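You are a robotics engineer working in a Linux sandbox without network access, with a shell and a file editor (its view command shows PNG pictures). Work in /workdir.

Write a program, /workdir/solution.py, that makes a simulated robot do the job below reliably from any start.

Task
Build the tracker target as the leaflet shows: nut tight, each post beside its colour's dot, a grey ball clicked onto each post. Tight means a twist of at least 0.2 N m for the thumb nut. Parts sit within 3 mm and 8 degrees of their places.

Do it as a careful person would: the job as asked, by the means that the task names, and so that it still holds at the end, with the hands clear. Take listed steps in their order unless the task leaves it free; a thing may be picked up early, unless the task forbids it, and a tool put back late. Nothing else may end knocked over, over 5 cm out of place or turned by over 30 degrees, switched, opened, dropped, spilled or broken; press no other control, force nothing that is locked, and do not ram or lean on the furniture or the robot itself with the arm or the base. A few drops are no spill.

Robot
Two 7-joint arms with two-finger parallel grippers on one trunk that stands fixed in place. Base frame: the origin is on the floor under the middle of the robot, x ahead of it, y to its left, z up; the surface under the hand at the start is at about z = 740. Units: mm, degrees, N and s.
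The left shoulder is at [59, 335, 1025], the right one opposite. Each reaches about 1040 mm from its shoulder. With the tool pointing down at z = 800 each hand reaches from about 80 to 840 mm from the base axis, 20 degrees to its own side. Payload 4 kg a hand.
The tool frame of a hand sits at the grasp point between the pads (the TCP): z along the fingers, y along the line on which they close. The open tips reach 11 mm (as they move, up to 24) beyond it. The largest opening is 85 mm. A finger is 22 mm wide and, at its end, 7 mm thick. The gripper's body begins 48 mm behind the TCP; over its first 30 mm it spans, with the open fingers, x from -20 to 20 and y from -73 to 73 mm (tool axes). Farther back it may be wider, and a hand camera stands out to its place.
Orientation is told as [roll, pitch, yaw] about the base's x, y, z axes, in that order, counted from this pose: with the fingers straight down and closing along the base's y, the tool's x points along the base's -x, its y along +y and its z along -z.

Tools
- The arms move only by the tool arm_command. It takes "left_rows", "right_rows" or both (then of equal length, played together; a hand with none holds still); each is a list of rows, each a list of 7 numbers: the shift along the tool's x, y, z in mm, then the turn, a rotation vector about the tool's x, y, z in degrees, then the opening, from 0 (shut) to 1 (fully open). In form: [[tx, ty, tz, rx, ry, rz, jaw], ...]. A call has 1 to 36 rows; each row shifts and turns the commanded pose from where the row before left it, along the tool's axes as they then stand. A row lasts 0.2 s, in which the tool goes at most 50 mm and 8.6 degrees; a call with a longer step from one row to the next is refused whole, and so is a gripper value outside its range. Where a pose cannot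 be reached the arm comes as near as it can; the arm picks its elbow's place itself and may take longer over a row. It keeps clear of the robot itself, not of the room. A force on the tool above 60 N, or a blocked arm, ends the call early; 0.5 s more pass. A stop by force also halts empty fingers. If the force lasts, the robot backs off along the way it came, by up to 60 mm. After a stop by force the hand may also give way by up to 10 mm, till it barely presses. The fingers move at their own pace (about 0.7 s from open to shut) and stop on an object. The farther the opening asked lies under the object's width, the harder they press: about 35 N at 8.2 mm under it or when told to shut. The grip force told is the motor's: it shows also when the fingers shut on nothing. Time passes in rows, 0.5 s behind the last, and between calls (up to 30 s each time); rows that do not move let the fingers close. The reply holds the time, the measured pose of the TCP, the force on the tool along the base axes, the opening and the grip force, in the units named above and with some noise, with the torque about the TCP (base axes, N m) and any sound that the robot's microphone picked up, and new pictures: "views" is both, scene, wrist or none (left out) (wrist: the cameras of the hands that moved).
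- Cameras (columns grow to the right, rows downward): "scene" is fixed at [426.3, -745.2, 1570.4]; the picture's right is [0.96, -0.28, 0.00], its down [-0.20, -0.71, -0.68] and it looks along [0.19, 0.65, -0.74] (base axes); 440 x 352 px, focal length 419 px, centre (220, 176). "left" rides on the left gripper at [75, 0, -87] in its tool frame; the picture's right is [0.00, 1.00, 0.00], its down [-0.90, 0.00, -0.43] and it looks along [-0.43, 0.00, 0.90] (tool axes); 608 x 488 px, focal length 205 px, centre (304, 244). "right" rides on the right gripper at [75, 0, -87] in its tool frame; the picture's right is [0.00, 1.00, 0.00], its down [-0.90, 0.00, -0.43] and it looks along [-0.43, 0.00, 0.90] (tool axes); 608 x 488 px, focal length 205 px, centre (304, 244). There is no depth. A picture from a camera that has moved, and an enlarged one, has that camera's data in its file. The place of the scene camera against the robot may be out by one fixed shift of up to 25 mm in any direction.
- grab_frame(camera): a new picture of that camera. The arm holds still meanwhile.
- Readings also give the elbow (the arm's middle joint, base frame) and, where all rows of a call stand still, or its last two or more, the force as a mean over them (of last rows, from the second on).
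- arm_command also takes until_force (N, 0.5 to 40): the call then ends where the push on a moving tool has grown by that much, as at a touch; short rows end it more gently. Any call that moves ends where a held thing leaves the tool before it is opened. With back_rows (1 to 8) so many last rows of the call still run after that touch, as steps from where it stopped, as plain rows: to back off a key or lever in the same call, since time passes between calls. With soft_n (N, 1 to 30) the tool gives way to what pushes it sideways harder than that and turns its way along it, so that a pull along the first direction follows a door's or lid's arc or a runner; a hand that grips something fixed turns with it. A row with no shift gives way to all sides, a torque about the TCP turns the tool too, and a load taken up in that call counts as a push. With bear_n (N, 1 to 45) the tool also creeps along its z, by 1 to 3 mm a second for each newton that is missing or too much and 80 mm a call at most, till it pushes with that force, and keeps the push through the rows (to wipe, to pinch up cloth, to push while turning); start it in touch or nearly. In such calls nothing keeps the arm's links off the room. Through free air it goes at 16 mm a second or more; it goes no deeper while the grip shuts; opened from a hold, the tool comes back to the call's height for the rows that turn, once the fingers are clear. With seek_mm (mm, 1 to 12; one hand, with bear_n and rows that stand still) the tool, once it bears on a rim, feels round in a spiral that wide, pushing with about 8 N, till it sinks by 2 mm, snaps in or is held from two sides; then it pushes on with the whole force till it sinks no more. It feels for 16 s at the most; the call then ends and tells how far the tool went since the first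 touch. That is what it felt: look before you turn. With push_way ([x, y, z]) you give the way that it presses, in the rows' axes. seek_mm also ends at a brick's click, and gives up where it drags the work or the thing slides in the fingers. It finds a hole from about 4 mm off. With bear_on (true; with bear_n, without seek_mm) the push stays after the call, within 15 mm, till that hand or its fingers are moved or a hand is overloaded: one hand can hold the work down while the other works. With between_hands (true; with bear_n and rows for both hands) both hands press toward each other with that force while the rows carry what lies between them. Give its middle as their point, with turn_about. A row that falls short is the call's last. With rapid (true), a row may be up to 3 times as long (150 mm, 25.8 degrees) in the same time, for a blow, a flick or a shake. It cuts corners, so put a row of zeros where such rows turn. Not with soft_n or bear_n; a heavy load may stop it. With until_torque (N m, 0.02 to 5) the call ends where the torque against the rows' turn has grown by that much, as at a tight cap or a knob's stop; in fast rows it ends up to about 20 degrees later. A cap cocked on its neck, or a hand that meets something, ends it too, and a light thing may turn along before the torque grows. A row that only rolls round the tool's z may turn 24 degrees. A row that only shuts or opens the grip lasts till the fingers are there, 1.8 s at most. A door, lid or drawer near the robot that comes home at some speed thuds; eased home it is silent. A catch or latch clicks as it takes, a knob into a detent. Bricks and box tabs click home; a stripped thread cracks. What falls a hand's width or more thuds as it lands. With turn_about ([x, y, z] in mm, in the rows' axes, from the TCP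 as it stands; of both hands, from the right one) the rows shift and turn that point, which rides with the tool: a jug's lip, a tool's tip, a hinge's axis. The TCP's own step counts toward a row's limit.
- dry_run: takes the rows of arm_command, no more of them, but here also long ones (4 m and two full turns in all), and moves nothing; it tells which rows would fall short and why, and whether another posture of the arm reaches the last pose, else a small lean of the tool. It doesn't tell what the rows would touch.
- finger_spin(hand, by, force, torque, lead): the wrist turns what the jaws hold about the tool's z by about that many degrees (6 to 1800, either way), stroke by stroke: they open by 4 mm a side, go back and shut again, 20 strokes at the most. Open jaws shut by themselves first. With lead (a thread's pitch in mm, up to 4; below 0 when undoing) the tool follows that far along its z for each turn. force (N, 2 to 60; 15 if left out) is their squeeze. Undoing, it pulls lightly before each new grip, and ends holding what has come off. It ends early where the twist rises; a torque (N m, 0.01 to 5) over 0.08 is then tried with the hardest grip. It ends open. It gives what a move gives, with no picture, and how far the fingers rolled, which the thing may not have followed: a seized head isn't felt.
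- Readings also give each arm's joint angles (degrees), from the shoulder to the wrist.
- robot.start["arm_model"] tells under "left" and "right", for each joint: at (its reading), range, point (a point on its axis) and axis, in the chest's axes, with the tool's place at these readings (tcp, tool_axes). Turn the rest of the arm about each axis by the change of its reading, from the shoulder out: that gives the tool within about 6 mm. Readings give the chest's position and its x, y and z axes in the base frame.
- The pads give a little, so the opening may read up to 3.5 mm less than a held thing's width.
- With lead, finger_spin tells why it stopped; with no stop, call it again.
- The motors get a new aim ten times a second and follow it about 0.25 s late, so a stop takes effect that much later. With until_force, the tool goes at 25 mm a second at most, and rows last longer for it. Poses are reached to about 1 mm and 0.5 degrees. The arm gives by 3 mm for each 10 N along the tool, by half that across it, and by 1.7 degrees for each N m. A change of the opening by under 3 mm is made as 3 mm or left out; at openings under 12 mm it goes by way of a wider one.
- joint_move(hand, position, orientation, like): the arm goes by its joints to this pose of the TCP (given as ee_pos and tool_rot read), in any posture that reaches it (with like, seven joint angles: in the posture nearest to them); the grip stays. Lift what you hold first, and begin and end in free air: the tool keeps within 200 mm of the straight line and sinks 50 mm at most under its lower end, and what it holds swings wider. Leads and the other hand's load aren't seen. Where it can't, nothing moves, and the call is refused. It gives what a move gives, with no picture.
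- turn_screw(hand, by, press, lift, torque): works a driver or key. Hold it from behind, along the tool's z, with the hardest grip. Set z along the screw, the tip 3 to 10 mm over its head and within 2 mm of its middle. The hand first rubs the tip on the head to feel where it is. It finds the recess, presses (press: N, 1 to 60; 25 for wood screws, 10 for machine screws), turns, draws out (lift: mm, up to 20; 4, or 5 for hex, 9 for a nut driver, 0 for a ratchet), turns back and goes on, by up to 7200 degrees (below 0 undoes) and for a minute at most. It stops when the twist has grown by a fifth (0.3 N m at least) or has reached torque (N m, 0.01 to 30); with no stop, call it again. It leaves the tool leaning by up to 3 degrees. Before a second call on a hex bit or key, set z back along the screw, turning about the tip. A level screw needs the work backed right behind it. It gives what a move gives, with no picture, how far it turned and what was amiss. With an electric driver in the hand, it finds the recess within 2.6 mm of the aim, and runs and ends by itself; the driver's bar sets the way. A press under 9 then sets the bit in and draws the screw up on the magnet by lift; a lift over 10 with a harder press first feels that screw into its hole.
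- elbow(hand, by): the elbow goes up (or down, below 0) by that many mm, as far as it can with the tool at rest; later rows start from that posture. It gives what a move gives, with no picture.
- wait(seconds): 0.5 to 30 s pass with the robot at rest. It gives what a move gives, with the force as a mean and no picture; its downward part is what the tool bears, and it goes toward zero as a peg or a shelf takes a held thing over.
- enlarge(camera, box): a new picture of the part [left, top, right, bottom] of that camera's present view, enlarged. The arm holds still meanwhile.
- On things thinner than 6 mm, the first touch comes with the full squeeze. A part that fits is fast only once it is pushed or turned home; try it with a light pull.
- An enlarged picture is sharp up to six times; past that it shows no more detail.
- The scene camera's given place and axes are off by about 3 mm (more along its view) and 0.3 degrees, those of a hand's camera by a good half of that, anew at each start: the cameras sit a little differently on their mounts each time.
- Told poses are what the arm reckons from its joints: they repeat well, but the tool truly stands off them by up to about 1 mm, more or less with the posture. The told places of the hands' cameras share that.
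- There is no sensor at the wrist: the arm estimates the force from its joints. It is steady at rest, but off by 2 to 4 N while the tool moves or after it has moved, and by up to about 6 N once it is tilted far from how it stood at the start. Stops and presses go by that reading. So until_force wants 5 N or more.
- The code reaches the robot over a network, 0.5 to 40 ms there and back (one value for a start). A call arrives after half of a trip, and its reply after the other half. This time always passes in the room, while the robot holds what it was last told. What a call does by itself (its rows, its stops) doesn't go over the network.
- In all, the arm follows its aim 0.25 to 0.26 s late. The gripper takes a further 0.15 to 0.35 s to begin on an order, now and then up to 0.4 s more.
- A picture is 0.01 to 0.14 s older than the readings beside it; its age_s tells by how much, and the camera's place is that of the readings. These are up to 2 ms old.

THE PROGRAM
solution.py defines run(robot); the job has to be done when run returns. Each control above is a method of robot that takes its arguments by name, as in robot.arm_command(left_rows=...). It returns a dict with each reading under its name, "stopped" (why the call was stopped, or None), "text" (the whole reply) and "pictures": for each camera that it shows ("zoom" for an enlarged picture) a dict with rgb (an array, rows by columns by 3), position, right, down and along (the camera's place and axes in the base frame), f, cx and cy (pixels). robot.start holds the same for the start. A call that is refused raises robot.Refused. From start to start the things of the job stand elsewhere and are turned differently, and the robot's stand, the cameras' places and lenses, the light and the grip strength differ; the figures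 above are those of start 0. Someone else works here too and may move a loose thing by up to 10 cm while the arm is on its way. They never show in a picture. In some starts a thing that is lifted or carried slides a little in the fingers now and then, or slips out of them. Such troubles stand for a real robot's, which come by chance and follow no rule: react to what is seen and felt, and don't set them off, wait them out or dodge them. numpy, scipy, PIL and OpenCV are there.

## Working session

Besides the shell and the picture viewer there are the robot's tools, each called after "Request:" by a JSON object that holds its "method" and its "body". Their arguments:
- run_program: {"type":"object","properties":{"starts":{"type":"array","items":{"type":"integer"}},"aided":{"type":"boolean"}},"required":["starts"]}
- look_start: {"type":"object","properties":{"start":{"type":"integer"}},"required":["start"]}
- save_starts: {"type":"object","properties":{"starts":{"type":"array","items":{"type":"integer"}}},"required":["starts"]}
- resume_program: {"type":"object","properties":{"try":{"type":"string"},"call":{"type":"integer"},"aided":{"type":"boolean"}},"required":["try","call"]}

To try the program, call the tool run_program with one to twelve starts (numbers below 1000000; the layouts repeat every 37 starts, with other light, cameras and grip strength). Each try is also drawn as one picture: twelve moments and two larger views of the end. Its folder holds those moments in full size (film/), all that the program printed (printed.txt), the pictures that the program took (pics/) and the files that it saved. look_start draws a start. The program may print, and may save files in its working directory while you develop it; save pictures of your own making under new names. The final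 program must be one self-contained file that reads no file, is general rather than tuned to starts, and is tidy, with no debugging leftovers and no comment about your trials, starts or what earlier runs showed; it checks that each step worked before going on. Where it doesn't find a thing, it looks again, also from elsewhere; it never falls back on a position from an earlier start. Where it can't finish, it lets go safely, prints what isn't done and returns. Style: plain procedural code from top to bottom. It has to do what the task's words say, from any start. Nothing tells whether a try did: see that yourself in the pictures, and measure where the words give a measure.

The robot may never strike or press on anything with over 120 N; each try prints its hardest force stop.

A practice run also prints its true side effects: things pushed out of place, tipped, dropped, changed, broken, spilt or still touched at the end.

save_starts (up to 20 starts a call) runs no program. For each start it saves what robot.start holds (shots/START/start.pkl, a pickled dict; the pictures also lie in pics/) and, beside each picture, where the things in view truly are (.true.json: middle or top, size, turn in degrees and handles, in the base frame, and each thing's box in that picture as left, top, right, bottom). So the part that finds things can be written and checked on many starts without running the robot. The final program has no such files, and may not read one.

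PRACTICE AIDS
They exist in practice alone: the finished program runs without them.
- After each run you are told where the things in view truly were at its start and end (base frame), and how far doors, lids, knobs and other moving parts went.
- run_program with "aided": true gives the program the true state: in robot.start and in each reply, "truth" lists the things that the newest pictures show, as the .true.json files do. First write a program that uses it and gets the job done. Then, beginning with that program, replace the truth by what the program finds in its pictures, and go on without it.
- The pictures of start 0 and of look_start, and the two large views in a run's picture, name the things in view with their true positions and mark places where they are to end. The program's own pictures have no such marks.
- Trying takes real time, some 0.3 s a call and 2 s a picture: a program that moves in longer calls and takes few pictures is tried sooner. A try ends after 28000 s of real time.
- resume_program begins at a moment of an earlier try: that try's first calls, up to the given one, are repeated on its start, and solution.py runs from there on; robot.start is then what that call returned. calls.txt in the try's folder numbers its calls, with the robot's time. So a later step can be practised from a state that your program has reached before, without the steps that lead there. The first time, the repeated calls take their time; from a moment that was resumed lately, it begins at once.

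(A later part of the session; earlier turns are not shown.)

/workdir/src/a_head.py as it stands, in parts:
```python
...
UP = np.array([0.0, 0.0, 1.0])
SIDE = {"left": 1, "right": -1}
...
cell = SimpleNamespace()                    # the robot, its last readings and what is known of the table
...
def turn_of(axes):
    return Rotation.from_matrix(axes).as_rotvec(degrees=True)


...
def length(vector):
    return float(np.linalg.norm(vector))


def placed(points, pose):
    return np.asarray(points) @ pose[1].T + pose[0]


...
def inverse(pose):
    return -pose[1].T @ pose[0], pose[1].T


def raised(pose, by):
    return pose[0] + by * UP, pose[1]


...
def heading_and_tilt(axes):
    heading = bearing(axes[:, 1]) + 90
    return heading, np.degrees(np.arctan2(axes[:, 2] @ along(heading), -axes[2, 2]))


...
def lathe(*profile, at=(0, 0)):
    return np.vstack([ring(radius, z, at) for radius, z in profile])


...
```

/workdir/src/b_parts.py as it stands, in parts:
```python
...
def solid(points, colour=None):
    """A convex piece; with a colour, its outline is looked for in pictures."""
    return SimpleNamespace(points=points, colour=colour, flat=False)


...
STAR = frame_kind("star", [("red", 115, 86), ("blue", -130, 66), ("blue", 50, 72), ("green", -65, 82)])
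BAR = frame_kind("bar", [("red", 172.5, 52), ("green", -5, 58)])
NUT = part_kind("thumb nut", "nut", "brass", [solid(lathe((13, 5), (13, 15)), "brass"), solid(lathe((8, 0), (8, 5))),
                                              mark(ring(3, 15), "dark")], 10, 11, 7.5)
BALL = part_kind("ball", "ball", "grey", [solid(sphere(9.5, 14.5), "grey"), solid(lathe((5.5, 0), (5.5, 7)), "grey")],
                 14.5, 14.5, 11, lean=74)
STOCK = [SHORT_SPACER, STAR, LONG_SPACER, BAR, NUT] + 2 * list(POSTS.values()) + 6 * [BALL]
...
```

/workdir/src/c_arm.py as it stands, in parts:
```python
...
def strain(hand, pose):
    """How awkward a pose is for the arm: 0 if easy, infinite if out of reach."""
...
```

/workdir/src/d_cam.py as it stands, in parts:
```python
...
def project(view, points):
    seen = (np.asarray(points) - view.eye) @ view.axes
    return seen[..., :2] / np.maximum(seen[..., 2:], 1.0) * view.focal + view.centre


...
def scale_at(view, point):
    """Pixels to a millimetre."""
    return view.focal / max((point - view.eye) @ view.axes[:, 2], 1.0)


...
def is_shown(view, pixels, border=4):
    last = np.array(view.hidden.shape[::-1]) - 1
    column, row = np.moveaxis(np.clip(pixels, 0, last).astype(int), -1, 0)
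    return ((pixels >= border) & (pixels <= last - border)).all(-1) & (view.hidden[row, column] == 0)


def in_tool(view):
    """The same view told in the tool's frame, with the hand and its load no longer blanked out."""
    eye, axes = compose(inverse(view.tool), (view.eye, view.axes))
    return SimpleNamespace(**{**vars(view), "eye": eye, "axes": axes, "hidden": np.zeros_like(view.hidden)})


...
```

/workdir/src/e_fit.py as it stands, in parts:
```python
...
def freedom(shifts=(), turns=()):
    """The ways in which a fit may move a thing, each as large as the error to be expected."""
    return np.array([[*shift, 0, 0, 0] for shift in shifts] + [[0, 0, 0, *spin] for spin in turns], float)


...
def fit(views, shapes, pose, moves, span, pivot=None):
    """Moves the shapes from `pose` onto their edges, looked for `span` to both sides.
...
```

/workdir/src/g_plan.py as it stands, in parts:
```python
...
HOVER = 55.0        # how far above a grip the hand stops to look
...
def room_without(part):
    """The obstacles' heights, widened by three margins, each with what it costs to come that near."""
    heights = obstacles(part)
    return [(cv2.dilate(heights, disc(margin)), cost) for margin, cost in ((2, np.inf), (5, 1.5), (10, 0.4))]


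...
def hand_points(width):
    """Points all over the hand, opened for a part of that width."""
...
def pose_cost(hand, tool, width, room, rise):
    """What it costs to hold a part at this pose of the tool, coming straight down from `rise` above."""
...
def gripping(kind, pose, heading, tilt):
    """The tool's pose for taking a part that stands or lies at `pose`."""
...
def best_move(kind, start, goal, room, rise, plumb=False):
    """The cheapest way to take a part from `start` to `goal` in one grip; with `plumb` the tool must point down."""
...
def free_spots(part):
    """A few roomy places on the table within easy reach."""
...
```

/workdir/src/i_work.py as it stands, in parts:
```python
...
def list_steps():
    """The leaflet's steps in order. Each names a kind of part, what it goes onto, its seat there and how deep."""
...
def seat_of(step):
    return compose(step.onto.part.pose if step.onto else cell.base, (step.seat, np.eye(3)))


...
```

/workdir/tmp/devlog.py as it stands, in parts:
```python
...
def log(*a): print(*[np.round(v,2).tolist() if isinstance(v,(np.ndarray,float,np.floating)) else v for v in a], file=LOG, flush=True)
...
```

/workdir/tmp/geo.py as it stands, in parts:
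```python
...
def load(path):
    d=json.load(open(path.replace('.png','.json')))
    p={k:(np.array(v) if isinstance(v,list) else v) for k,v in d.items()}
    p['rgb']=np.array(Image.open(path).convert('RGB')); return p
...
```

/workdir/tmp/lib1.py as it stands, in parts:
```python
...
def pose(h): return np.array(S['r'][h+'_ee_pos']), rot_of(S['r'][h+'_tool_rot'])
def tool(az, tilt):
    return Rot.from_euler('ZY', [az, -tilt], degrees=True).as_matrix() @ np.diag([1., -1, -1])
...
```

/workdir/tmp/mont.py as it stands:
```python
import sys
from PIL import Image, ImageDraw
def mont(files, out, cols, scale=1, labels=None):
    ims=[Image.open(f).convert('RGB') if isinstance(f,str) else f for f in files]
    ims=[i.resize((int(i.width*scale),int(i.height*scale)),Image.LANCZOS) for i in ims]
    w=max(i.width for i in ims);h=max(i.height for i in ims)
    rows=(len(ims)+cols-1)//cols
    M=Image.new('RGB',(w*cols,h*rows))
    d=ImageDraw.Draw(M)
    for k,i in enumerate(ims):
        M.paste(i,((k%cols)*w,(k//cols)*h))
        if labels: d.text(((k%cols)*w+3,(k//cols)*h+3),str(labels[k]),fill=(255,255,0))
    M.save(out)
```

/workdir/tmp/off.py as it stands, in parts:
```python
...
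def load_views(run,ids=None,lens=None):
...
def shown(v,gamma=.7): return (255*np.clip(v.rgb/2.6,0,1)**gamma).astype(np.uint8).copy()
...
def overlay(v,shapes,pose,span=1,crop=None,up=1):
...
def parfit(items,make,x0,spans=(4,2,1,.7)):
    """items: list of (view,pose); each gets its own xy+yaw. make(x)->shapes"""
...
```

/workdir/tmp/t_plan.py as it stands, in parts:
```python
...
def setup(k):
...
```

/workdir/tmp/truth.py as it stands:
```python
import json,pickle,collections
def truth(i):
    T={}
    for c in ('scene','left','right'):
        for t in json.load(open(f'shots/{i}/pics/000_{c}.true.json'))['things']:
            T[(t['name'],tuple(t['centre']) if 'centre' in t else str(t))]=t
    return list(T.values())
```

```bash
cd /workdir && cut -c1-150 runs/013_start8/log.txt | paste - - | sed -e 's/\[1[0-9], [-0-9, ]*\]//' | cut -c1-260
```

```text
  1 arm_c r 841.8 [659.0, -119.9, 894.8] 15.4 9.9 F [0.4, 1.0, 0.1] w 18.9 29.5   	   d [0.5, 0.0, 0.0] rel [1.2, -0.6, -0.9] err [0.7, -0.6, -0.9]
  2 arm_c r 843.2 [659.0, -119.9, 894.8] 15.4 9.9 F [0.5, 1.1, -0.1] w 18.9 29.8   	   d [0.5, 0.0, 0.0] rel [1.2, -0.6, -0.9] err [0.2, -0.6, -0.9]
  3 arm_c r 844.5 [659.4, -119.8, 895.0] 15.4 9.9 F [0.6, 1.8, -0.5] w 18.9 30.2   	   d [0.5, 0.0, 0.0] rel [1.6, -0.5, -0.7] err [0.1, -0.5, -0.7]
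  4 arm_c r 845.8 [659.4, -119.8, 895.0] 15.4 9.9 F [0.3, 1.9, -0.6] w 18.9 29.1   	   d [-0.5, 0.0, 0.0] rel [1.6, -0.5, -0.7] err [0.6, -0.5, -0.7]
  5 arm_c r 847.2 [658.5, -119.5, 895.1] 15.4 9.9 F [-0.2, 1.7, -0.9] w 18.9 29.8   	   d [-0.5, 0.0, 0.0] rel [0.7, -0.2, -0.6] err [0.2, -0.2, -0.6]
  6 arm_c r 848.5 [658.5, -119.5, 895.0] 15.4 9.9 F [-0.1, 1.3, -0.7] w 18.9 30.0   	   d [-0.5, 0.0, 0.0] rel [0.7, -0.2, -0.7] err [0.7, -0.2, -0.7]
  7 arm_c r 849.9 [658.5, -119.5, 895.0] 15.4 9.9 F [-0.1, 1.5, -0.8] w 18.9 30.2   	   d [-0.5, 0.0, 0.0] rel [0.7, -0.2, -0.7] err [1.2, -0.2, -0.7]
  8 arm_c r 851.2 [658.5, -119.5, 895.0] 15.4 9.9 F [0.0, 1.3, -0.9] w 18.9 29.5   	   d [0.5, 0.0, 0.0] rel [0.7, -0.2, -0.7] err [0.7, -0.2, -0.7]
  9 arm_c r 852.5 [658.5, -119.5, 895.0] 15.4 9.9 F [-0.1, 1.3, -0.8] w 18.9 29.5   	   d [0.0, 0.5, 0.0] rel [0.7, -0.2, -0.7] err [0.7, -0.7, -0.7]
  10 arm_c r 853.9 [658.5, -119.5, 895.0] 15.4 9.9 F [-0.1, 1.5, -1.0] w 18.9 29.7   	   d [0.0, 0.5, 0.0] rel [0.7, -0.2, -0.7] err [0.7, -1.2, -0.7]
  11 arm_c r 855.2 [657.8, -118.2, 895.0] 15.4 9.9 F [0.7, 0.9, -1.1] w 18.9 29.6   	   d [0.0, 0.5, 0.0] rel [0.0, 1.1, -0.7] err [0.0, -0.4, -0.7]
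  12 arm_c r 856.5 [657.8, -118.2, 895.0] 15.4 9.9 F [0.3, 0.7, -1.1] w 18.9 30.0   	   d [0.0, -0.5, 0.0] rel [0.0, 1.1, -0.7] err [0.0, 0.1, -0.7]
  13 arm_c r 857.9 [658.3, -119.6, 894.7] 15.4 9.9 F [0.6, 0.8, -1.9] w 18.9 29.2   	   d [0.0, -0.5, 0.0] rel [0.5, -0.3, -1.0] err [0.5, -0.8, -1.0]
  14 arm_c r 859.2 [658.3, -119.6, 894.8] 15.4 9.9 F [0.6, 0.6, -1.7] w 18.9 30.2   	   d [0.0, -0.5, 0.0] rel [0.5, -0.3, -0.9] err [0.5, -0.3, -0.9]
  15 arm_c r 860.5 [658.0, -120.4, 895.2] 15.4 9.9 F [1.0, 0.8, -1.3] w 18.9 29.9   	   d [0.0, -0.5, 0.0] rel [0.2, -1.1, -0.5] err [0.2, -0.6, -0.5]
  16 arm_c r 861.9 [658.2, -119.6, 894.8] 15.4 9.9 F [1.5, 0.7, -1.4] w 18.9 29.6   	   d [0.0, 0.5, 0.0] rel [0.4, -0.3, -0.9] err [0.4, -0.3, -0.9]
  17 arm_c r 864.0 [658.5, -119.9, 886.4] 15.4 9.9 F [0.2, 1.3, -3.2] w 18.9 30.0   	   d [0.0, 0.0, -9.0] rel [0.7, -0.6, -9.3] err [0.7, -0.6, -0.3]
  18 arm_c r 865.3 [658.4, -120.0, 885.5] 15.4 9.9 F [0.1, 1.3, -2.8] w 18.9 29.7   	   d [0.0, 0.0, -1.0] rel [0.6, -0.7, -10.2] err [0.6, -0.7, -0.2]
  19 arm_c r 866.7 [658.3, -120.0, 885.0] 15.4 9.9 F [0.1, 1.3, -2.1] w 18.9 29.9   	   d [0.0, 0.0, -1.0] rel [0.5, -0.7, -10.7] err [0.5, -0.7, 0.3]
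  20 arm_c r 868.0 [658.6, -119.8, 884.7] 15.4 10.0 F [-0.4, 1.2, -0.2] w 18.9 30.6   	   d [0.0, 0.0, -1.0] rel [0.8, -0.5, -11.0] err [0.8, -0.5, 1.0]
  21 arm_c r 869.4 [658.8, -119.7, 884.7] 15.4 10.0 F [-0.2, 1.4, 1.6] w 18.9 29.8   	   d [0.0, 0.0, -1.0] rel [1.0, -0.4, -11.0] err [1.0, -0.4, 2.0]
  22 arm_c r 870.7 [658.4, -119.1, 884.5] 15.4 10.1 F [-0.6, 1.2, 2.9] w 18.9 29.8   	   d [0.0, 0.0, -1.0] rel [0.6, 0.2, -11.2] err [0.6, 0.2, 2.8]
  23 arm_c r 872.0 [658.4, -119.1, 884.5] 15.4 10.1 F [-0.4, 1.3, 2.7] w 18.9 29.9   	   d [0.0, 0.0, -1.0] rel [0.6, 0.2, -11.2] err [0.6, 0.2, 3.8]
  24 arm_c r 873.4 [659.1, -119.1, 884.5] 15.4 10.2 F [-0.6, 1.0, 5.5] w 18.9 30.3   	   d [0.0, 0.0, -1.0] rel [1.3, 0.2, -11.2] err [0.0, 0.0, 0.0]
  25 arm_c r 874.7 [659.2, -119.2, 884.4] 15.4 10.3 F [-1.1, 1.0, 6.6] w 18.9 29.5   	   d [0.0, 0.0, -1.0] rel [1.4, 0.1, -11.3] err [0.1, -0.1, 0.9]
  26 arm_c r 876.0 [659.2, -119.2, 884.4] 15.4 10.4 F [-0.9, 1.1, 6.7] w 18.9 30.2   	   d [0.0, 0.0, -1.0] rel [1.4, 0.1, -11.3] err [0.1, -0.1, 1.9]
  27 arm_c r 877.4 [659.6, -119.1, 884.4] 15.4 10.4 F [-0.9, 1.3, 7.9] w 18.9 29.9   	   d [0.0, 0.0, -1.0] rel [1.8, 0.2, -11.3] err [0.5, 0.0, 2.9]
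  28 arm_c r 878.7 [660.0, -119.2, 884.4] 15.4 10.6 F [-0.8, 1.1, 9.0] w 18.9 30.0   	   d [0.0, 0.0, -1.0] rel [2.2, 0.1, -11.3] err [0.0, 0.0, 0.0]
  29 arm_c r 880.0 [660.0, -118.6, 884.3] 15.4 10.7 F [-0.3, 0.7, 9.7] w 18.9 29.9   	   d [0.0, 0.0, -1.0] rel [2.2, 0.7, -11.4] err [0.0, 0.6, 0.9]
  30 arm_c r 881.4 [660.2, -118.6, 884.2] 15.4 10.8 F [-0.2, 0.9, 10.9] w 18.9 29.7   	   d [0.0, 0.0, -1.0] rel [2.4, 0.7, -11.5] err [0.2, 0.6, 1.8]
  31 arm_c r 882.7 [660.2, -118.7, 883.3] 15.4 10.7 F [-0.1, 1.5, 11.2] w 18.9 29.7   ['heard: snap']	   d [0.0, 0.0, -1.0] rel [2.4, 0.6, -12.4] err [0.2, 0.5, 1.9]
  32 arm_c r 884.1 [659.5, -119.4, 883.5] 15.4 10.4 F [0.3, 1.1, 7.7] w 18.9 29.9   	   d [0.0, 0.0, 4.0] rel [1.7, -0.1, -12.2] err [-0.5, -0.2, -1.9]
```

```bash
cd /workdir && cat tmp/t_plan.py tmp/t_survey.py; python - <<'E'
import json,glob,collections
n=collections.Counter()
for f in glob.glob('/workdir/shots/*/pics/*.true.json'):
    d=json.load(open(f))
    for t in d['things']: n[t['name']]+=1
    for k in d: n['key:'+k]+=1
print(n)
E
```

```text
exec(open('/workdir/tmp/off.py').read())
import time
def setup(k):
    s=pickle.load(open(f'shots/{k}/start.pkl','rb')); cell.reading=s; cell.arms={h:measure_arm(h) for h in SIDE}
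    T=truth(k); m=np.mean([t['centre'] for t in T if t['name']=='medium post'],0)
    cell.base=(np.array([m[0]+15,m[1]-300,740]),np.eye(3)); b=cell.base
    cell.floor=height_map([placed(lathe((60,0),(60,16)),b),placed(block((-65,35),(220,380),(0,14)),b),placed(block((-65,35),(-380,-220),(0,8)),b)])
    cell.table=np.zeros_like(cell.floor); cell.table[100:800,250:1350]=1
    cell.parts=[]
    for t in T:
        K=KINDS[NAMES.get(t['name'],t['name'])]
        A=turn((t['yaw']+90)*UP) if K.family=='frame' else np.eye(3); p=np.array([*t['centre'][:2],t['foot_top_z'][0]],float)
        if t['tilt']>20:
            A=turn(t['yaw']*UP)@turn([0,K.lean,0]); p=p+K.width/2*UP-A[:,2]*K.middle
        cell.parts.append(SimpleNamespace(kind=K,pose=(p,A),built=False))
    cell.parts.append(SimpleNamespace(kind=BALL,pose=(np.array([420,-250,740.]),np.eye(3)),built=False))
for k in map(int,sys.argv[1:]):
    setup(k); out=[]; t0=time.time()
    for step in list_steps():
        part=max([p for p in cell.parts if p.kind is step.kind and not p.built],key=lambda p:is_upright(p.pose))
        for i in range(3):
            try: m=plan_move(part,step)
            except Trouble as e: out.append('FAIL '+step.name); m=None; break
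            out.append(f"{step.kind.name[:5]}:{m.hand[0]}{m.tilt}/{m.cost:.1f}"+('' if m.final else '>'))
            if m.final: break
            part.pose=m.seat
        part.pose=seat_of(step); part.built=True; step.part=part
    print(k,cell.base[0][:2],' '.join(out),round(time.time()-t0))
exec(open('/workdir/tmp/off.py').read())
import time
NAMES={'four-armed star':'star','two-armed bar':'bar','long post':'green post','medium post':'blue post','short post':'red post','marker ball':'ball'}
ims=[]
for run in sorted(glob.glob('runs/010_*')):
    run=os.path.basename(run); k=int(run.split('start')[1]); V=load_views(run); lens={}
    for h in SIDE:
        cell.arms[h].lens=np.zeros(3); calibrate(h,[v for v in V if v.focal>500 and v.hand==h]); lens[h]=cell.arms[h].lens
    V=[v for v in load_views(run,lens=lens) if v.focal<500]
    t0=time.time(); cell.base=find_base(V); t1=time.time(); map_scenery(V); t2=time.time()
    for v in V:
        for sh in BASE[1:]: paint(v.hidden,v,placed(sh.points,cell.base),1.5)
    S=sight_parts(V,STOCK); t3=time.time()
    T=truth(k); out=[]; used=set()
    for s in S:
        c=placed([0,0,s.kind.height/2],s.pose)
        m=[(length(c-t['centre']),i) for i,t in enumerate(T) if NAMES.get(t['name'],t['name'])==s.kind.name]
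        d,i=min(m)
        if d<15: used.add(i)
        if (d>4.5 and s.kind.family!='frame' and not (s.kind is BALL and s.share>.6)) or s.share<.68: out.append(f"{s.kind.name[:7]}:{s.share:.2f}/{s.hits:.0f}/{d:.0f}"+('' if is_upright(s.pose) else 'L')+(f'@{c[:2].round()}' if d>15 else ''))
    log(k,cell.base[0],bearing(cell.base[1][:,0]),'t',t1-t0,t2-t1,t3-t2); print('   ',' '.join(out)); print('    MISSED',[(T[i]['name'],T[i]['centre']) for i in range(len(T)) if i not in used])
    H=np.maximum(cell.floor,height_map([p for s in S for p in pieces_of(s.kind.shapes,s.pose)]))
    im=cv2.applyColorMap((255*np.sqrt(H/255)).astype(np.uint8),cv2.COLORMAP_TURBO)[...,::-1].copy(); im[cell.table==0]//=3
    ims.append(Image.fromarray(im[::-1,::-1]))
mont(ims,'tmp/a.png',3,.35)
Counter({'marker ball': 555, 'long post': 222, 'medium post': 222, 'short post': 222, 'short spacer': 111, 'four-armed star': 111, 'long spacer': 111, 'two-armed bar': 111, 'thumb nut': 111, 'key:time_s': 111, 'key:things': 111})
```

```bash
cd /workdir && wc -l src/*.py | tail -1 && cat > tmp/t.py <<'E'
import sys; sys.argv=sys.argv[:1]
exec(open('tmp/t_plan.py').read())
setup(0)
for step in list_steps()[:4]:
    part=[p for p in cell.parts if p.kind is step.kind][0]; part.pose=seat_of(step) if step.onto is None else None; part.built=True
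steps=list_steps()
for step in steps[:4]:
    part=[p for p in cell.parts if p.kind is step.kind][0]; part.pose=seat_of(step); step.part=part
part=[p for p in cell.parts if p.kind is NUT][0]
log(part.pose[0],cell.base[0]); room=room_without(part)
log([s.tolist() for s in free_spots(part)])
m=best_move(NUT,part.pose,seat_of(steps[4]),room,31,True); log('direct',m.cost)
for s in free_spots(part):
    a=best_move(NUT,part.pose,(s,np.eye(3)),room,HOVER); b=best_move(NUT,(s,np.eye(3)),seat_of(steps[4]),room,31,True); log(s,a.cost,b.cost)
for tilt in (0,10,20,30,40):
    t=gripping(NUT,part.pose,0,tilt); P=placed(hand_points(26),t); log(tilt,P[:,2].min()-740,[strain(h,t) for h in SIDE],[pose_cost(h,t,26,room,HOVER) for h in SIDE])
E
python tmp/t.py
```

```text
 1154 total
[799.0, -197.0, 740.0] [725.0, -95.0, 740.0]
[[480.0, 0.0, 740.0], [560.0, 170.0, 740.0], [560.0, -170.0, 740.0], [460.0, 290.0, 740.0], [470.0, -310.0, 740.0]]
direct inf
[480.0, 0.0, 740.0] 0.42 inf
[560.0, 170.0, 740.0] 0.41 inf
[560.0, -170.0, 740.0] 0.41 inf
[460.0, 290.0, 740.0] inf inf
[470.0, -310.0, 740.0] 0.67 inf
0 3.5 [inf, inf] [inf, inf]
10 3.5 [inf, np.float64(0.16041267485418295)] [inf, np.float64(1.808244660233561)]
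20 3.5 [inf, np.float64(0.0283090837904142)] [inf, np.float64(inf)]
30 3.53 [inf, np.float64(0.059387529908343284)] [inf, np.float64(inf)]
40 3.51 [inf, np.float64(0.3003814804708561)] [inf, np.float64(inf)]
```

```bash
cd /workdir && cat >> tmp/t.py <<'E'
a=cell.arms['right']; log(a.shoulder,a.upper,a.fore,a.hand)
t=gripping(NUT,seat_of(steps[4]),0,0); log(t[0])
for r in (0,11,20,31):
    w=raised(t,r)[0]-a.hand*t[1][:,2]; log(r,a.upper+a.fore-length(w-a.shoulder),strain('right',raised(t,r)))
out=[]
for k in range(37):
    setup(k); t=gripping(NUT,(cell.base[0]+98*UP,np.eye(3)),0,0)
    sp=max(a.upper+a.fore-length(raised(t,25)[0]-a.hand*t[1][:,2]-a.shoulder) for a in cell.arms.values())
    out.append((round(sp),k,cell.base[0][:2].tolist()))
print(sorted(out)[:10])
E
python tmp/t.py | tail -7
```

```text
[56.93, -334.08, 1024.6] 420.86 314.47 309.5
[725.0, -95.0, 865.26]
0 10.06 0.77
11 7.7 0.83
20 5.66 0.88
31 3.01 inf
[(4, 0, [725.0, -95.0]), (30, 18, [675.0, -45.0]), (30, 21, [675.0, -45.0]), (31, 19, [675.0, -45.0]), (32, 1, [675.0, -45.0]), (32, 6, [675.0, -45.0]), (36, 33, [675.0, 55.0]), (49, 26, [675.0, -95.0]), (56, 7, [625.0, 5.0]), (56, 9, [625.0, 5.0])]
```

```bash
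cd /workdir && cat > tmp/t.py <<'E'
exec(open('tmp/off.py').read())
import re
ims=[];lab=[]
for run in ('012_start8','012_start22'):
    L=[l.split() for l in open(f'runs/{run}/log.txt') if l.startswith('load')]
    F={f['id']:f for f in pickle.load(open(f'runs/{run}/fits.pkl','rb'))}
    ids=[int(l[1]) for l in L if l[2]=='ball']
    V={v.id:v for v in load_views(run,ids)}
    for i in ids:
        v=in_tool(V[i]); plumb=V[i].tool[1].T@UP; level=np.cross([0,1,0],plumb); p=F[i]['pose']; c=placed([0,0,14.5],p)
        p=(c-14.5*plumb,np.column_stack([level,[0,1,0],plumb]))
        o=[]
        for col in ('grey','any'):
            sh=[solid(s.points,col) for s in BALL.shapes]
            r=fit([v],sh,p,freedom([2*level,[0,.7,0]]),3,c); o+=[col,r.share,(r.pose[0]-p[0])@level,r.pose[0][1]]
        r2=fit([v],sh,p,freedom([2*level,[0,.7,0],3*plumb]),3,c); o+=['3d',r2.share,(r2.pose[0]-p[0])@level,(r2.pose[0]-p[0])@plumb]
        log(run,i,*o)
        if len(ims)<12 and i%4<2: ims.append(overlay(v,sh,r.pose,.8,crop=360)); lab.append(i)
mont(ims,'tmp/a.png',4,1,lab)
E
python tmp/t.py
```

```text
012_start8 288 grey 0.27 0.0 -0.21 any 0.8 -0.01 -0.11 3d 0.78 0.24 -0.64
012_start8 290 grey 0.34 -0.01 -0.51 any 0.79 -0.01 -0.54 3d 0.79 0.11 -0.33
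012_start8 308 grey 0.32 0.01 0.61 any 0.79 0.01 0.56 3d 0.77 0.35 -0.63
012_start8 310 grey 0.46 0.12 -0.31 any 0.8 0.17 -0.2 3d 0.82 0.9 -1.34
012_start8 328 grey 0.33 0.0 -0.32 any 0.75 0.02 -0.31 3d 0.77 0.36 -0.86
012_start8 330 grey 0.37 0.01 -0.0 any 0.7 0.01 -0.04 3d 0.71 0.18 -0.42
012_start8 348 grey 0.36 0.0 0.21 any 0.85 -0.01 0.23 3d 0.85 0.11 -0.27
012_start8 350 grey 0.42 -0.0 0.07 any 0.83 -0.02 0.1 3d 0.82 0.1 -0.26
012_start8 368 grey 0.29 0.02 0.39 any 0.81 0.02 0.36 3d 0.8 0.27 -0.63
012_start8 370 grey 0.32 0.01 0.13 any 0.79 -0.01 0.12 3d 0.79 0.13 -0.36
012_start8 388 grey 0.27 -1.11 0.09 any 0.75 -1.08 0.04 3d 0.74 -0.62 -1.12
012_start8 390 grey 0.21 1.72 -0.19 any 0.69 1.76 -0.26 3d 0.68 2.17 -0.95
012_start22 282 grey 0.38 -0.04 0.03 any 0.83 -0.06 0.01 3d 0.83 0.03 -0.2
012_start22 284 grey 0.4 0.04 0.28 any 0.83 0.05 0.27 3d 0.83 0.55 -1.04
012_start22 303 grey 0.34 0.0 0.09 any 0.81 -0.03 0.02 3d 0.81 0.18 -0.57
012_start22 305 grey 0.37 -0.0 0.31 any 0.81 -0.03 0.27 3d 0.81 0.18 -0.63
012_start22 323 grey 0.39 -0.0 0.12 any 0.79 -0.04 0.06 3d 0.8 0.16 -0.79
012_start22 325 grey 0.36 0.01 0.15 any 0.75 0.03 0.14 3d 0.78 0.18 -0.64
012_start22 343 grey 0.32 -0.05 0.61 any 0.87 -0.11 0.61 3d 0.87 -0.11 0.01
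012_start22 345 grey 0.44 -0.04 0.39 any 0.88 -0.08 0.33 3d 0.88 -0.1 0.03
012_start22 363 grey 0.23 0.01 -0.01 any 0.72 0.02 -0.07 3d 0.7 0.23 -0.52
012_start22 365 grey 0.33 0.0 0.56 any 0.76 0.0 0.49 3d 0.75 0.23 -0.58
012_start22 383 grey 0.29 -0.14 -0.55 any 0.85 -0.15 -0.44 3d 0.86 -0.33 0.22
012_start22 385 grey 0.39 -0.01 0.29 any 0.86 -0.05 0.26 3d 0.86 0.06 -0.13
```

View /workdir/tmp/a.png

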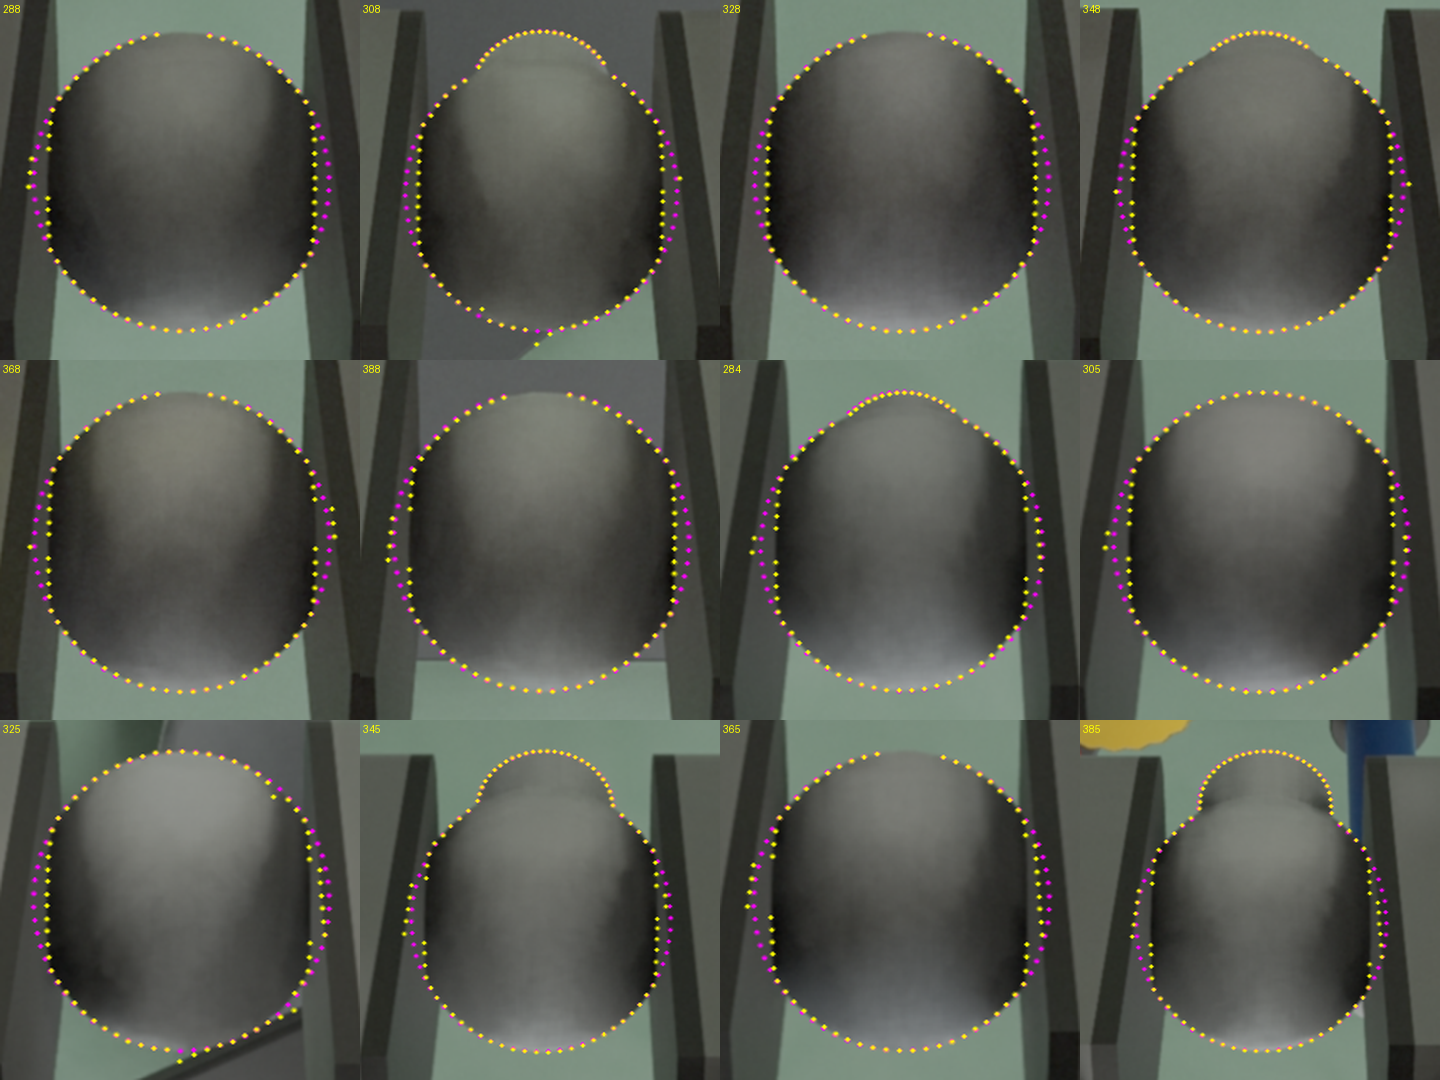

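```bash
cd /workdir && cat > tmp/t.py <<'E'
exec(open('tmp/off.py').read())
ims=[];lab=[]
for run in ('012_start8','012_start22'):
    L=[l for l in open(f'runs/{run}/log.txt') if l.startswith('load')]
    F={f['id']:f for f in pickle.load(open(f'runs/{run}/fits.pkl','rb'))}
    K={int(l.split()[1]):k for l in L for k in STOCK if l.split(' ',2)[2].startswith(k.name) and k is not BALL}
    V={v.id:v for v in load_views(run,list(K))}
    for n,(i,k) in enumerate(K.items()):
        v=in_tool(V[i]); plumb=V[i].tool[1].T@UP; level=np.cross([0,1,0],plumb); p=F[i]['pose']
        lean=heading_and_tilt(V[i].tool[1])[1]
        g=gripping(k,(np.zeros(3),np.eye(3)),0,lean); c=placed([0,0,k.grip],inverse(g))
        A=np.column_stack([level,[0,1,0],plumb]); A[:,0]=np.cross(A[:,1],A[:,2])
        if k.family=='frame': A=p[1]
        p=(c-k.grip*A[:,2],A)
        o=[]
        for col in (0,1):
            sh=[SimpleNamespace(**{**vars(s),'colour':'any' if col and s.colour and not s.flat else s.colour}) for s in k.shapes]
            r=fit([v],sh,p,freedom([2*level,[0,.7,0],1*plumb],[[0,3,0]]+[2*plumb]*(k.family=='frame')),4,c); d=placed([0,0,k.grip],r.pose)-c
            o+=['|',r.share,np.array([d@level,d[1],d@plumb,turn_of(r.pose[1]@p[1].T)[1]]).round(1)]
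        log(i,k.name[:7],round(lean),*o)
        if n%2 and k.family!='frame' and len(ims)<12 and (k.family!='post' or n%4==1): ims.append(overlay(v,sh,r.pose,.8,crop=360)); lab.append(i)
mont(ims,'tmp/a.png',4,1,lab)
E
python tmp/t.py
```

```text
47 short s 35 | 0.35 [-0.2, 0.1, -0.9, -0.7] | 0.35 [-0.2, 0.1, -0.9, -0.7]
49 short s 35 | 0.5 [0.1, -0.3, -1.0, -0.6] | 0.5 [0.1, -0.3, -1.0, -0.6]
69 star 15 | 0.61 [1.1, 0.3, -1.7, -0.1] | 0.62 [1.1, 0.3, -1.8, -0.1]
72 star 15 | 0.59 [0.8, 0.2, -2.0, -0.1] | 0.62 [0.8, 0.2, -2.0, -0.2]
90 long sp 25 | 0.28 [0.6, -0.3, -0.6, 0.4] | 0.28 [0.6, -0.3, -0.6, 0.4]
92 long sp 25 | 0.49 [0.9, 0.2, -0.5, -1.8] | 0.49 [0.9, 0.2, -0.5, -1.8]
112 bar 15 | 0.93 [0.4, -0.3, -2.9, 0.3] | 0.93 [0.4, -0.3, -3.0, 0.2]
114 bar 14 | 0.89 [1.4, 0.2, -3.0, 0.3] | 0.9 [1.4, 0.2, -3.2, 0.2]
133 thumb n 0 | 0.63 [0.6, -0.0, -0.9, -1.9] | 0.69 [0.8, -0.1, -1.2, -1.6]
135 thumb n 2 | 0.65 [-0.0, -0.2, -0.5, 0.1] | 0.67 [0.2, -0.2, -1.0, 0.6]
155 red pos 15 | 0.61 [-0.7, -0.2, 0.9, -1.0] | 0.79 [0.3, -0.2, -1.4, 0.3]
157 red pos 17 | 0.64 [0.4, 0.1, 0.1, 1.4] | 0.79 [0.6, 0.0, -0.4, 1.8]
177 blue po 15 | 0.6 [-0.6, -0.1, 0.7, -0.6] | 0.7 [0.3, -0.2, -0.8, 0.3]
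179 blue po 16 | 0.76 [-0.2, -0.2, -0.4, 0.9] | 0.77 [-0.1, -0.0, -0.5, 1.1]
200 blue po 25 | 0.55 [-1.2, -0.1, 0.2, -0.3] | 0.68 [-1.0, -0.3, -0.7, -0.2]
202 blue po 25 | 0.65 [-0.9, -0.0, -0.3, -0.1] | 0.72 [-0.8, -0.2, -0.5, 0.1]
222 green p 15 | 0.53 [1.0, 0.1, -0.3, -0.2] | 0.73 [1.1, 0.0, -0.3, 0.1]
224 green p 14 | 0.66 [0.6, 0.3, 0.2, -0.3] | 0.75 [0.7, 0.3, -0.0, -0.3]
243 red pos 0 | 0.69 [-2.4, 0.1, 1.4, -6.1] | 0.73 [0.3, 0.5, -1.2, -4.0]
245 red pos 6 | 0.61 [-2.0, 0.2, 2.1, 0.0] | 0.67 [1.3, 0.1, -2.7, 2.9]
266 green p 15 | 0.57 [0.2, 0.5, -0.5, -0.5] | 0.73 [0.6, 0.5, -0.8, -0.0]
268 green p 16 | 0.64 [-0.0, -0.0, 0.4, 0.2] | 0.65 [0.1, 0.1, 0.3, 0.3]
47 short s 40 | 0.45 [-0.6, 0.8, -2.5, 1.2] | 0.45 [-0.6, 0.8, -2.5, 1.2]
49 short s 29 | 0.49 [-1.8, -0.1, -2.7, -0.1] | 0.49 [-1.8, -0.1, -2.7, -0.1]
69 star 10 | 0.64 [-0.0, -0.1, -1.1, -0.0] | 0.69 [-0.1, -0.1, -1.1, -0.2]
74 star 10 | 0.66 [-0.2, 0.2, -0.9, -0.0] | 0.69 [-0.2, 0.2, -1.0, -0.0]
94 long sp 15 | 0.54 [0.2, 0.3, -0.1, -0.9] | 0.54 [0.2, 0.3, -0.1, -0.9]
96 long sp 17 | 0.53 [-0.3, -0.2, 0.3, 1.8] | 0.53 [-0.3, -0.2, 0.3, 1.8]
115 bar 10 | 0.75 [-0.5, -0.0, -0.1, -0.0] | 0.75 [-0.5, -0.1, -0.2, -0.2]
117 bar 11 | 0.75 [-0.4, 0.1, 0.2, 0.0] | 0.77 [-0.4, 0.1, 0.1, -0.1]
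136 thumb n 0 | 0.68 [0.2, 0.3, 0.9, -2.0] | 0.71 [0.4, 0.1, 0.4, -1.3]
138 thumb n 2 | 0.67 [0.2, 0.3, 0.9, 0.0] | 0.73 [0.3, 0.2, 0.7, 0.4]
158 red pos 15 | 0.63 [0.6, 0.9, -0.4, -0.3] | 0.85 [0.9, 0.9, -1.1, 0.4]
160 red pos 15 | 0.67 [0.4, 0.8, -0.3, -0.7] | 0.81 [0.7, 0.9, -1.1, -0.0]
178 blue po 15 | 0.64 [1.0, 0.9, 0.0, 0.5] | 0.8 [1.4, 0.9, -0.8, 1.0]
180 blue po 14 | 0.73 [1.1, 0.6, -0.1, 0.3] | 0.74 [1.4, 0.4, -0.7, 0.5]
198 blue po 15 | 0.57 [0.3, 0.5, -0.1, 0.1] | 0.77 [0.7, 0.6, -0.9, 0.7]
200 blue po 15 | 0.72 [0.7, 1.0, -0.3, 1.0] | 0.76 [0.6, 1.0, -0.2, 0.9]
221 green p 15 | 0.57 [1.0, 0.9, 0.3, 0.4] | 0.76 [1.2, 0.9, -0.1, 0.7]
223 green p 14 | 0.67 [1.0, 0.4, 0.0, 0.3] | 0.8 [1.0, 0.4, 0.0, 0.3]
242 red pos 15 | 0.63 [1.1, 0.7, -0.1, 0.0] | 0.82 [1.7, 0.8, -1.4, 0.9]
244 red pos 15 | 0.62 [1.0, 0.4, -0.4, 0.5] | 0.78 [1.5, 0.5, -1.3, 1.2]
262 green p 15 | 0.64 [1.2, 0.7, -0.1, 0.2] | 0.69 [1.3, 0.7, -0.1, 0.3]
264 green p 15 | 0.63 [0.9, -0.1, 0.3, 0.6] | 0.73 [0.9, 0.0, 0.4, 0.6]
```

View /workdir/tmp/a.png

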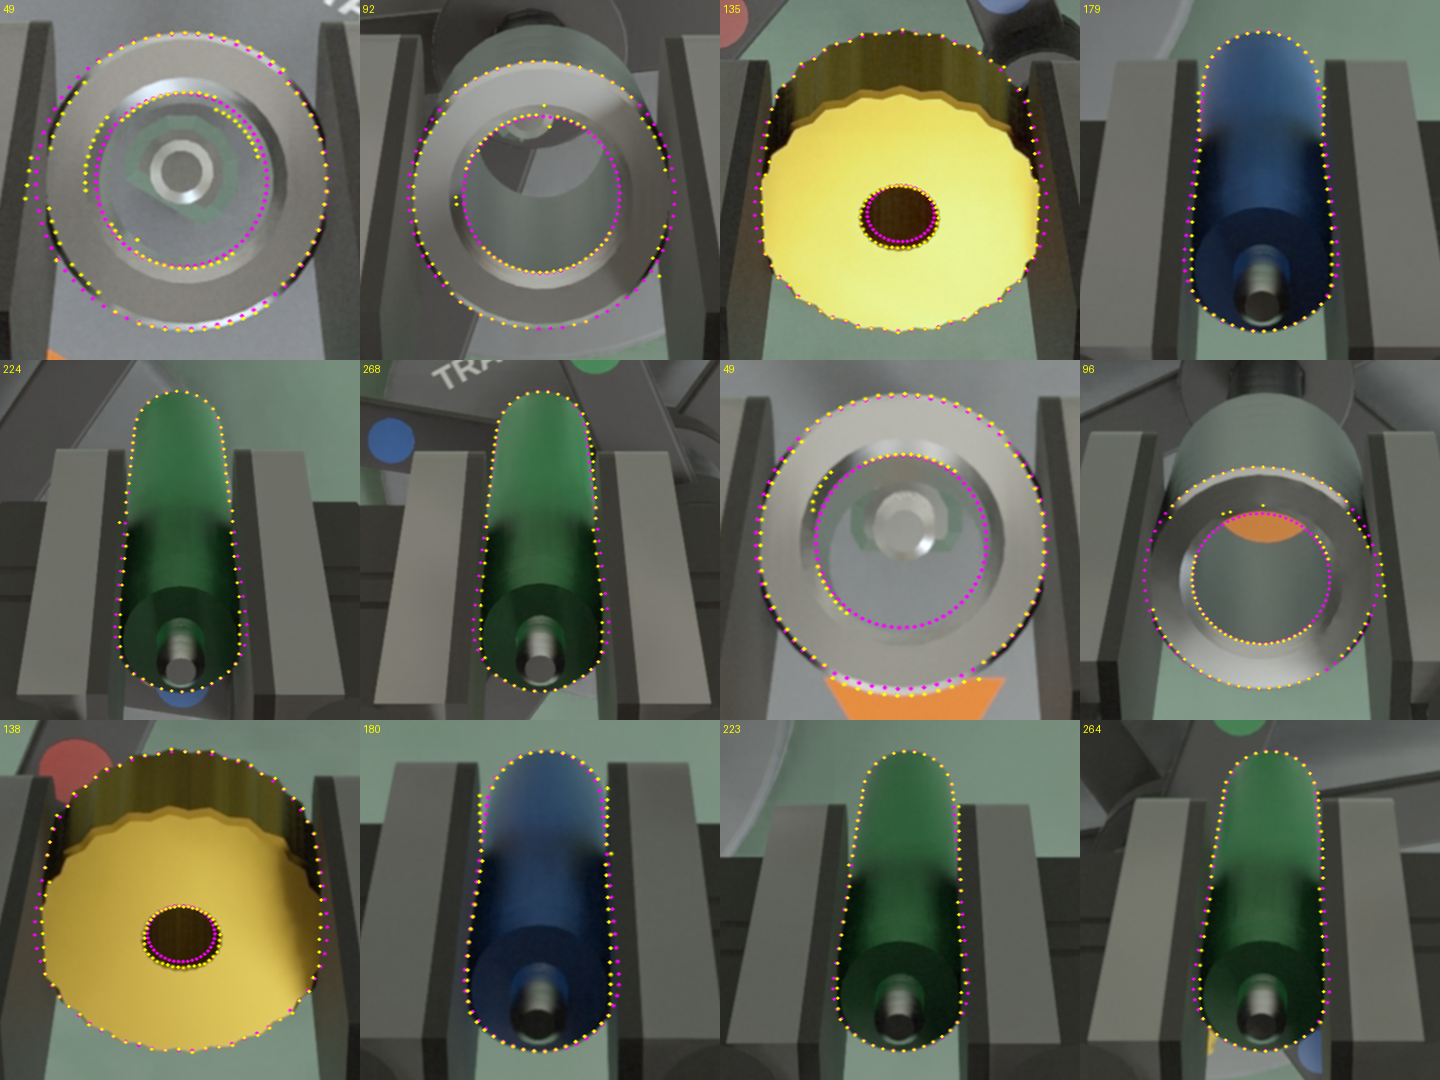

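```bash
cd /workdir && cat > tmp/t.py <<'E'
exec(open('tmp/off.py').read())
ims=[];lab=[]
t=[t for t in truth(16) if t['tilt']>20][0]; print(t); c=np.array(t['centre'])
for v in load_views('010_start16'):
    u=project(v,c)
    if is_shown(v,u,30): 
        s=scale_at(v,c); ims.append((s,Image.fromarray(shown(v,.6)).crop([int(x) for x in (*(u-28*s),*(u+28*s))]).resize((380,380),Image.LANCZOS)))
ims=[i for s,i in sorted(ims,key=lambda x:-x[0])][:2]
for run,i in (('012_start8',237),('012_start8',243)):
    v=load_views(run,[i])[0]; ims.append(Image.fromarray(shown(v,.6)).crop((114,50,494,430)))
mont(ims,'tmp/a.png',4,1)
E
python tmp/t.py
```

```text
{'name': 'short post', 'centre': [561.0, 239.0, 746.0], 'size': [12.0, 12.0, 41.0], 'yaw': -1.0, 'tilt': 90, 'foot_top_z': [738.0, 754.0], 'box': [426, 231, 445, 236]}
```

View /workdir/tmp/a.png

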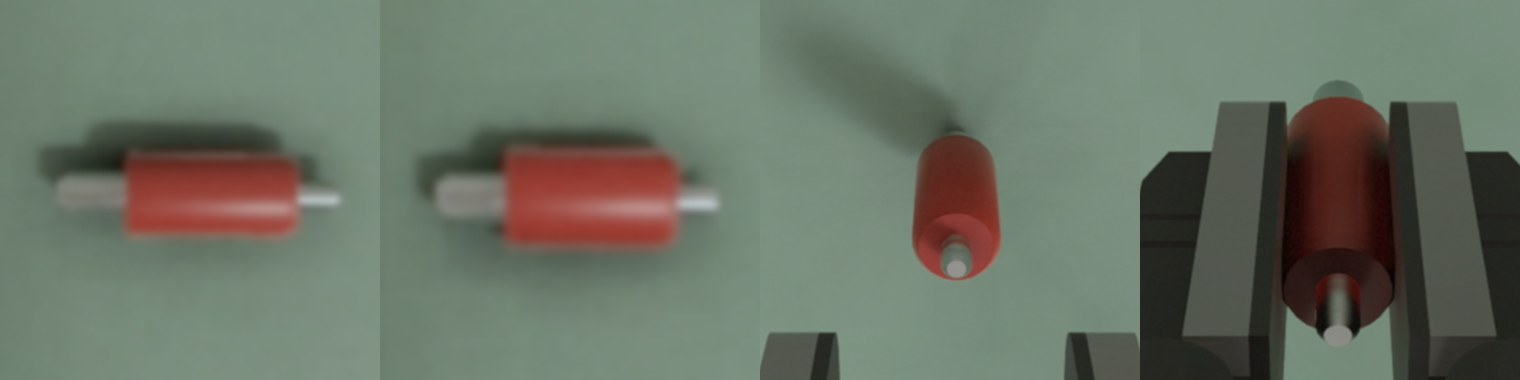

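```bash
cd /workdir && cat > tmp/t.py <<'E'
exec(open('tmp/off.py').read())
ims=[]
for K,ids in ((STAR,{'012_start8':[63],'012_start22':[63]}),(BAR,{'012_start8':[106,136],'012_start22':[109,139]})):
    items=[]
    for run,ii in ids.items():
        F={f['id']:f for f in pickle.load(open(f'runs/{run}/fits.pkl','rb'))}
        for v in load_views(run,ii):
            f=F[v.id]; v.hidden=np.unpackbits(f['hidden']).reshape(v.hidden.shape); items.append((v,f['pose']))
    def make(x):
        h,r,c,hh=x; sh=list(K.shapes); sh[0]=solid(lathe((14.3,0),(14.9,1),(14.9,hh-1),(14.3,hh)),'dark')
        for n,(col,s) in enumerate(K.seats): sh[1+3*n]=solid(lathe((r-c,0),(r,1),(r,h-1),(r-c,h),at=s),'dark')
        return sh
    x,poses,m=parfit(items,make,[16,8.8,.6,16]); log(K.name,x,m)
    for (v,_),p in zip(items,poses): ims.append(overlay(v,make(x),p,.8))
mont(ims,'tmp/a.png',3,.8)
E
python tmp/t.py
```

```text
star [14.33, 9.03, 0.38, 16.56] 0.47
bar [14.63, 8.79, 0.6, 16.68] 0.59
```

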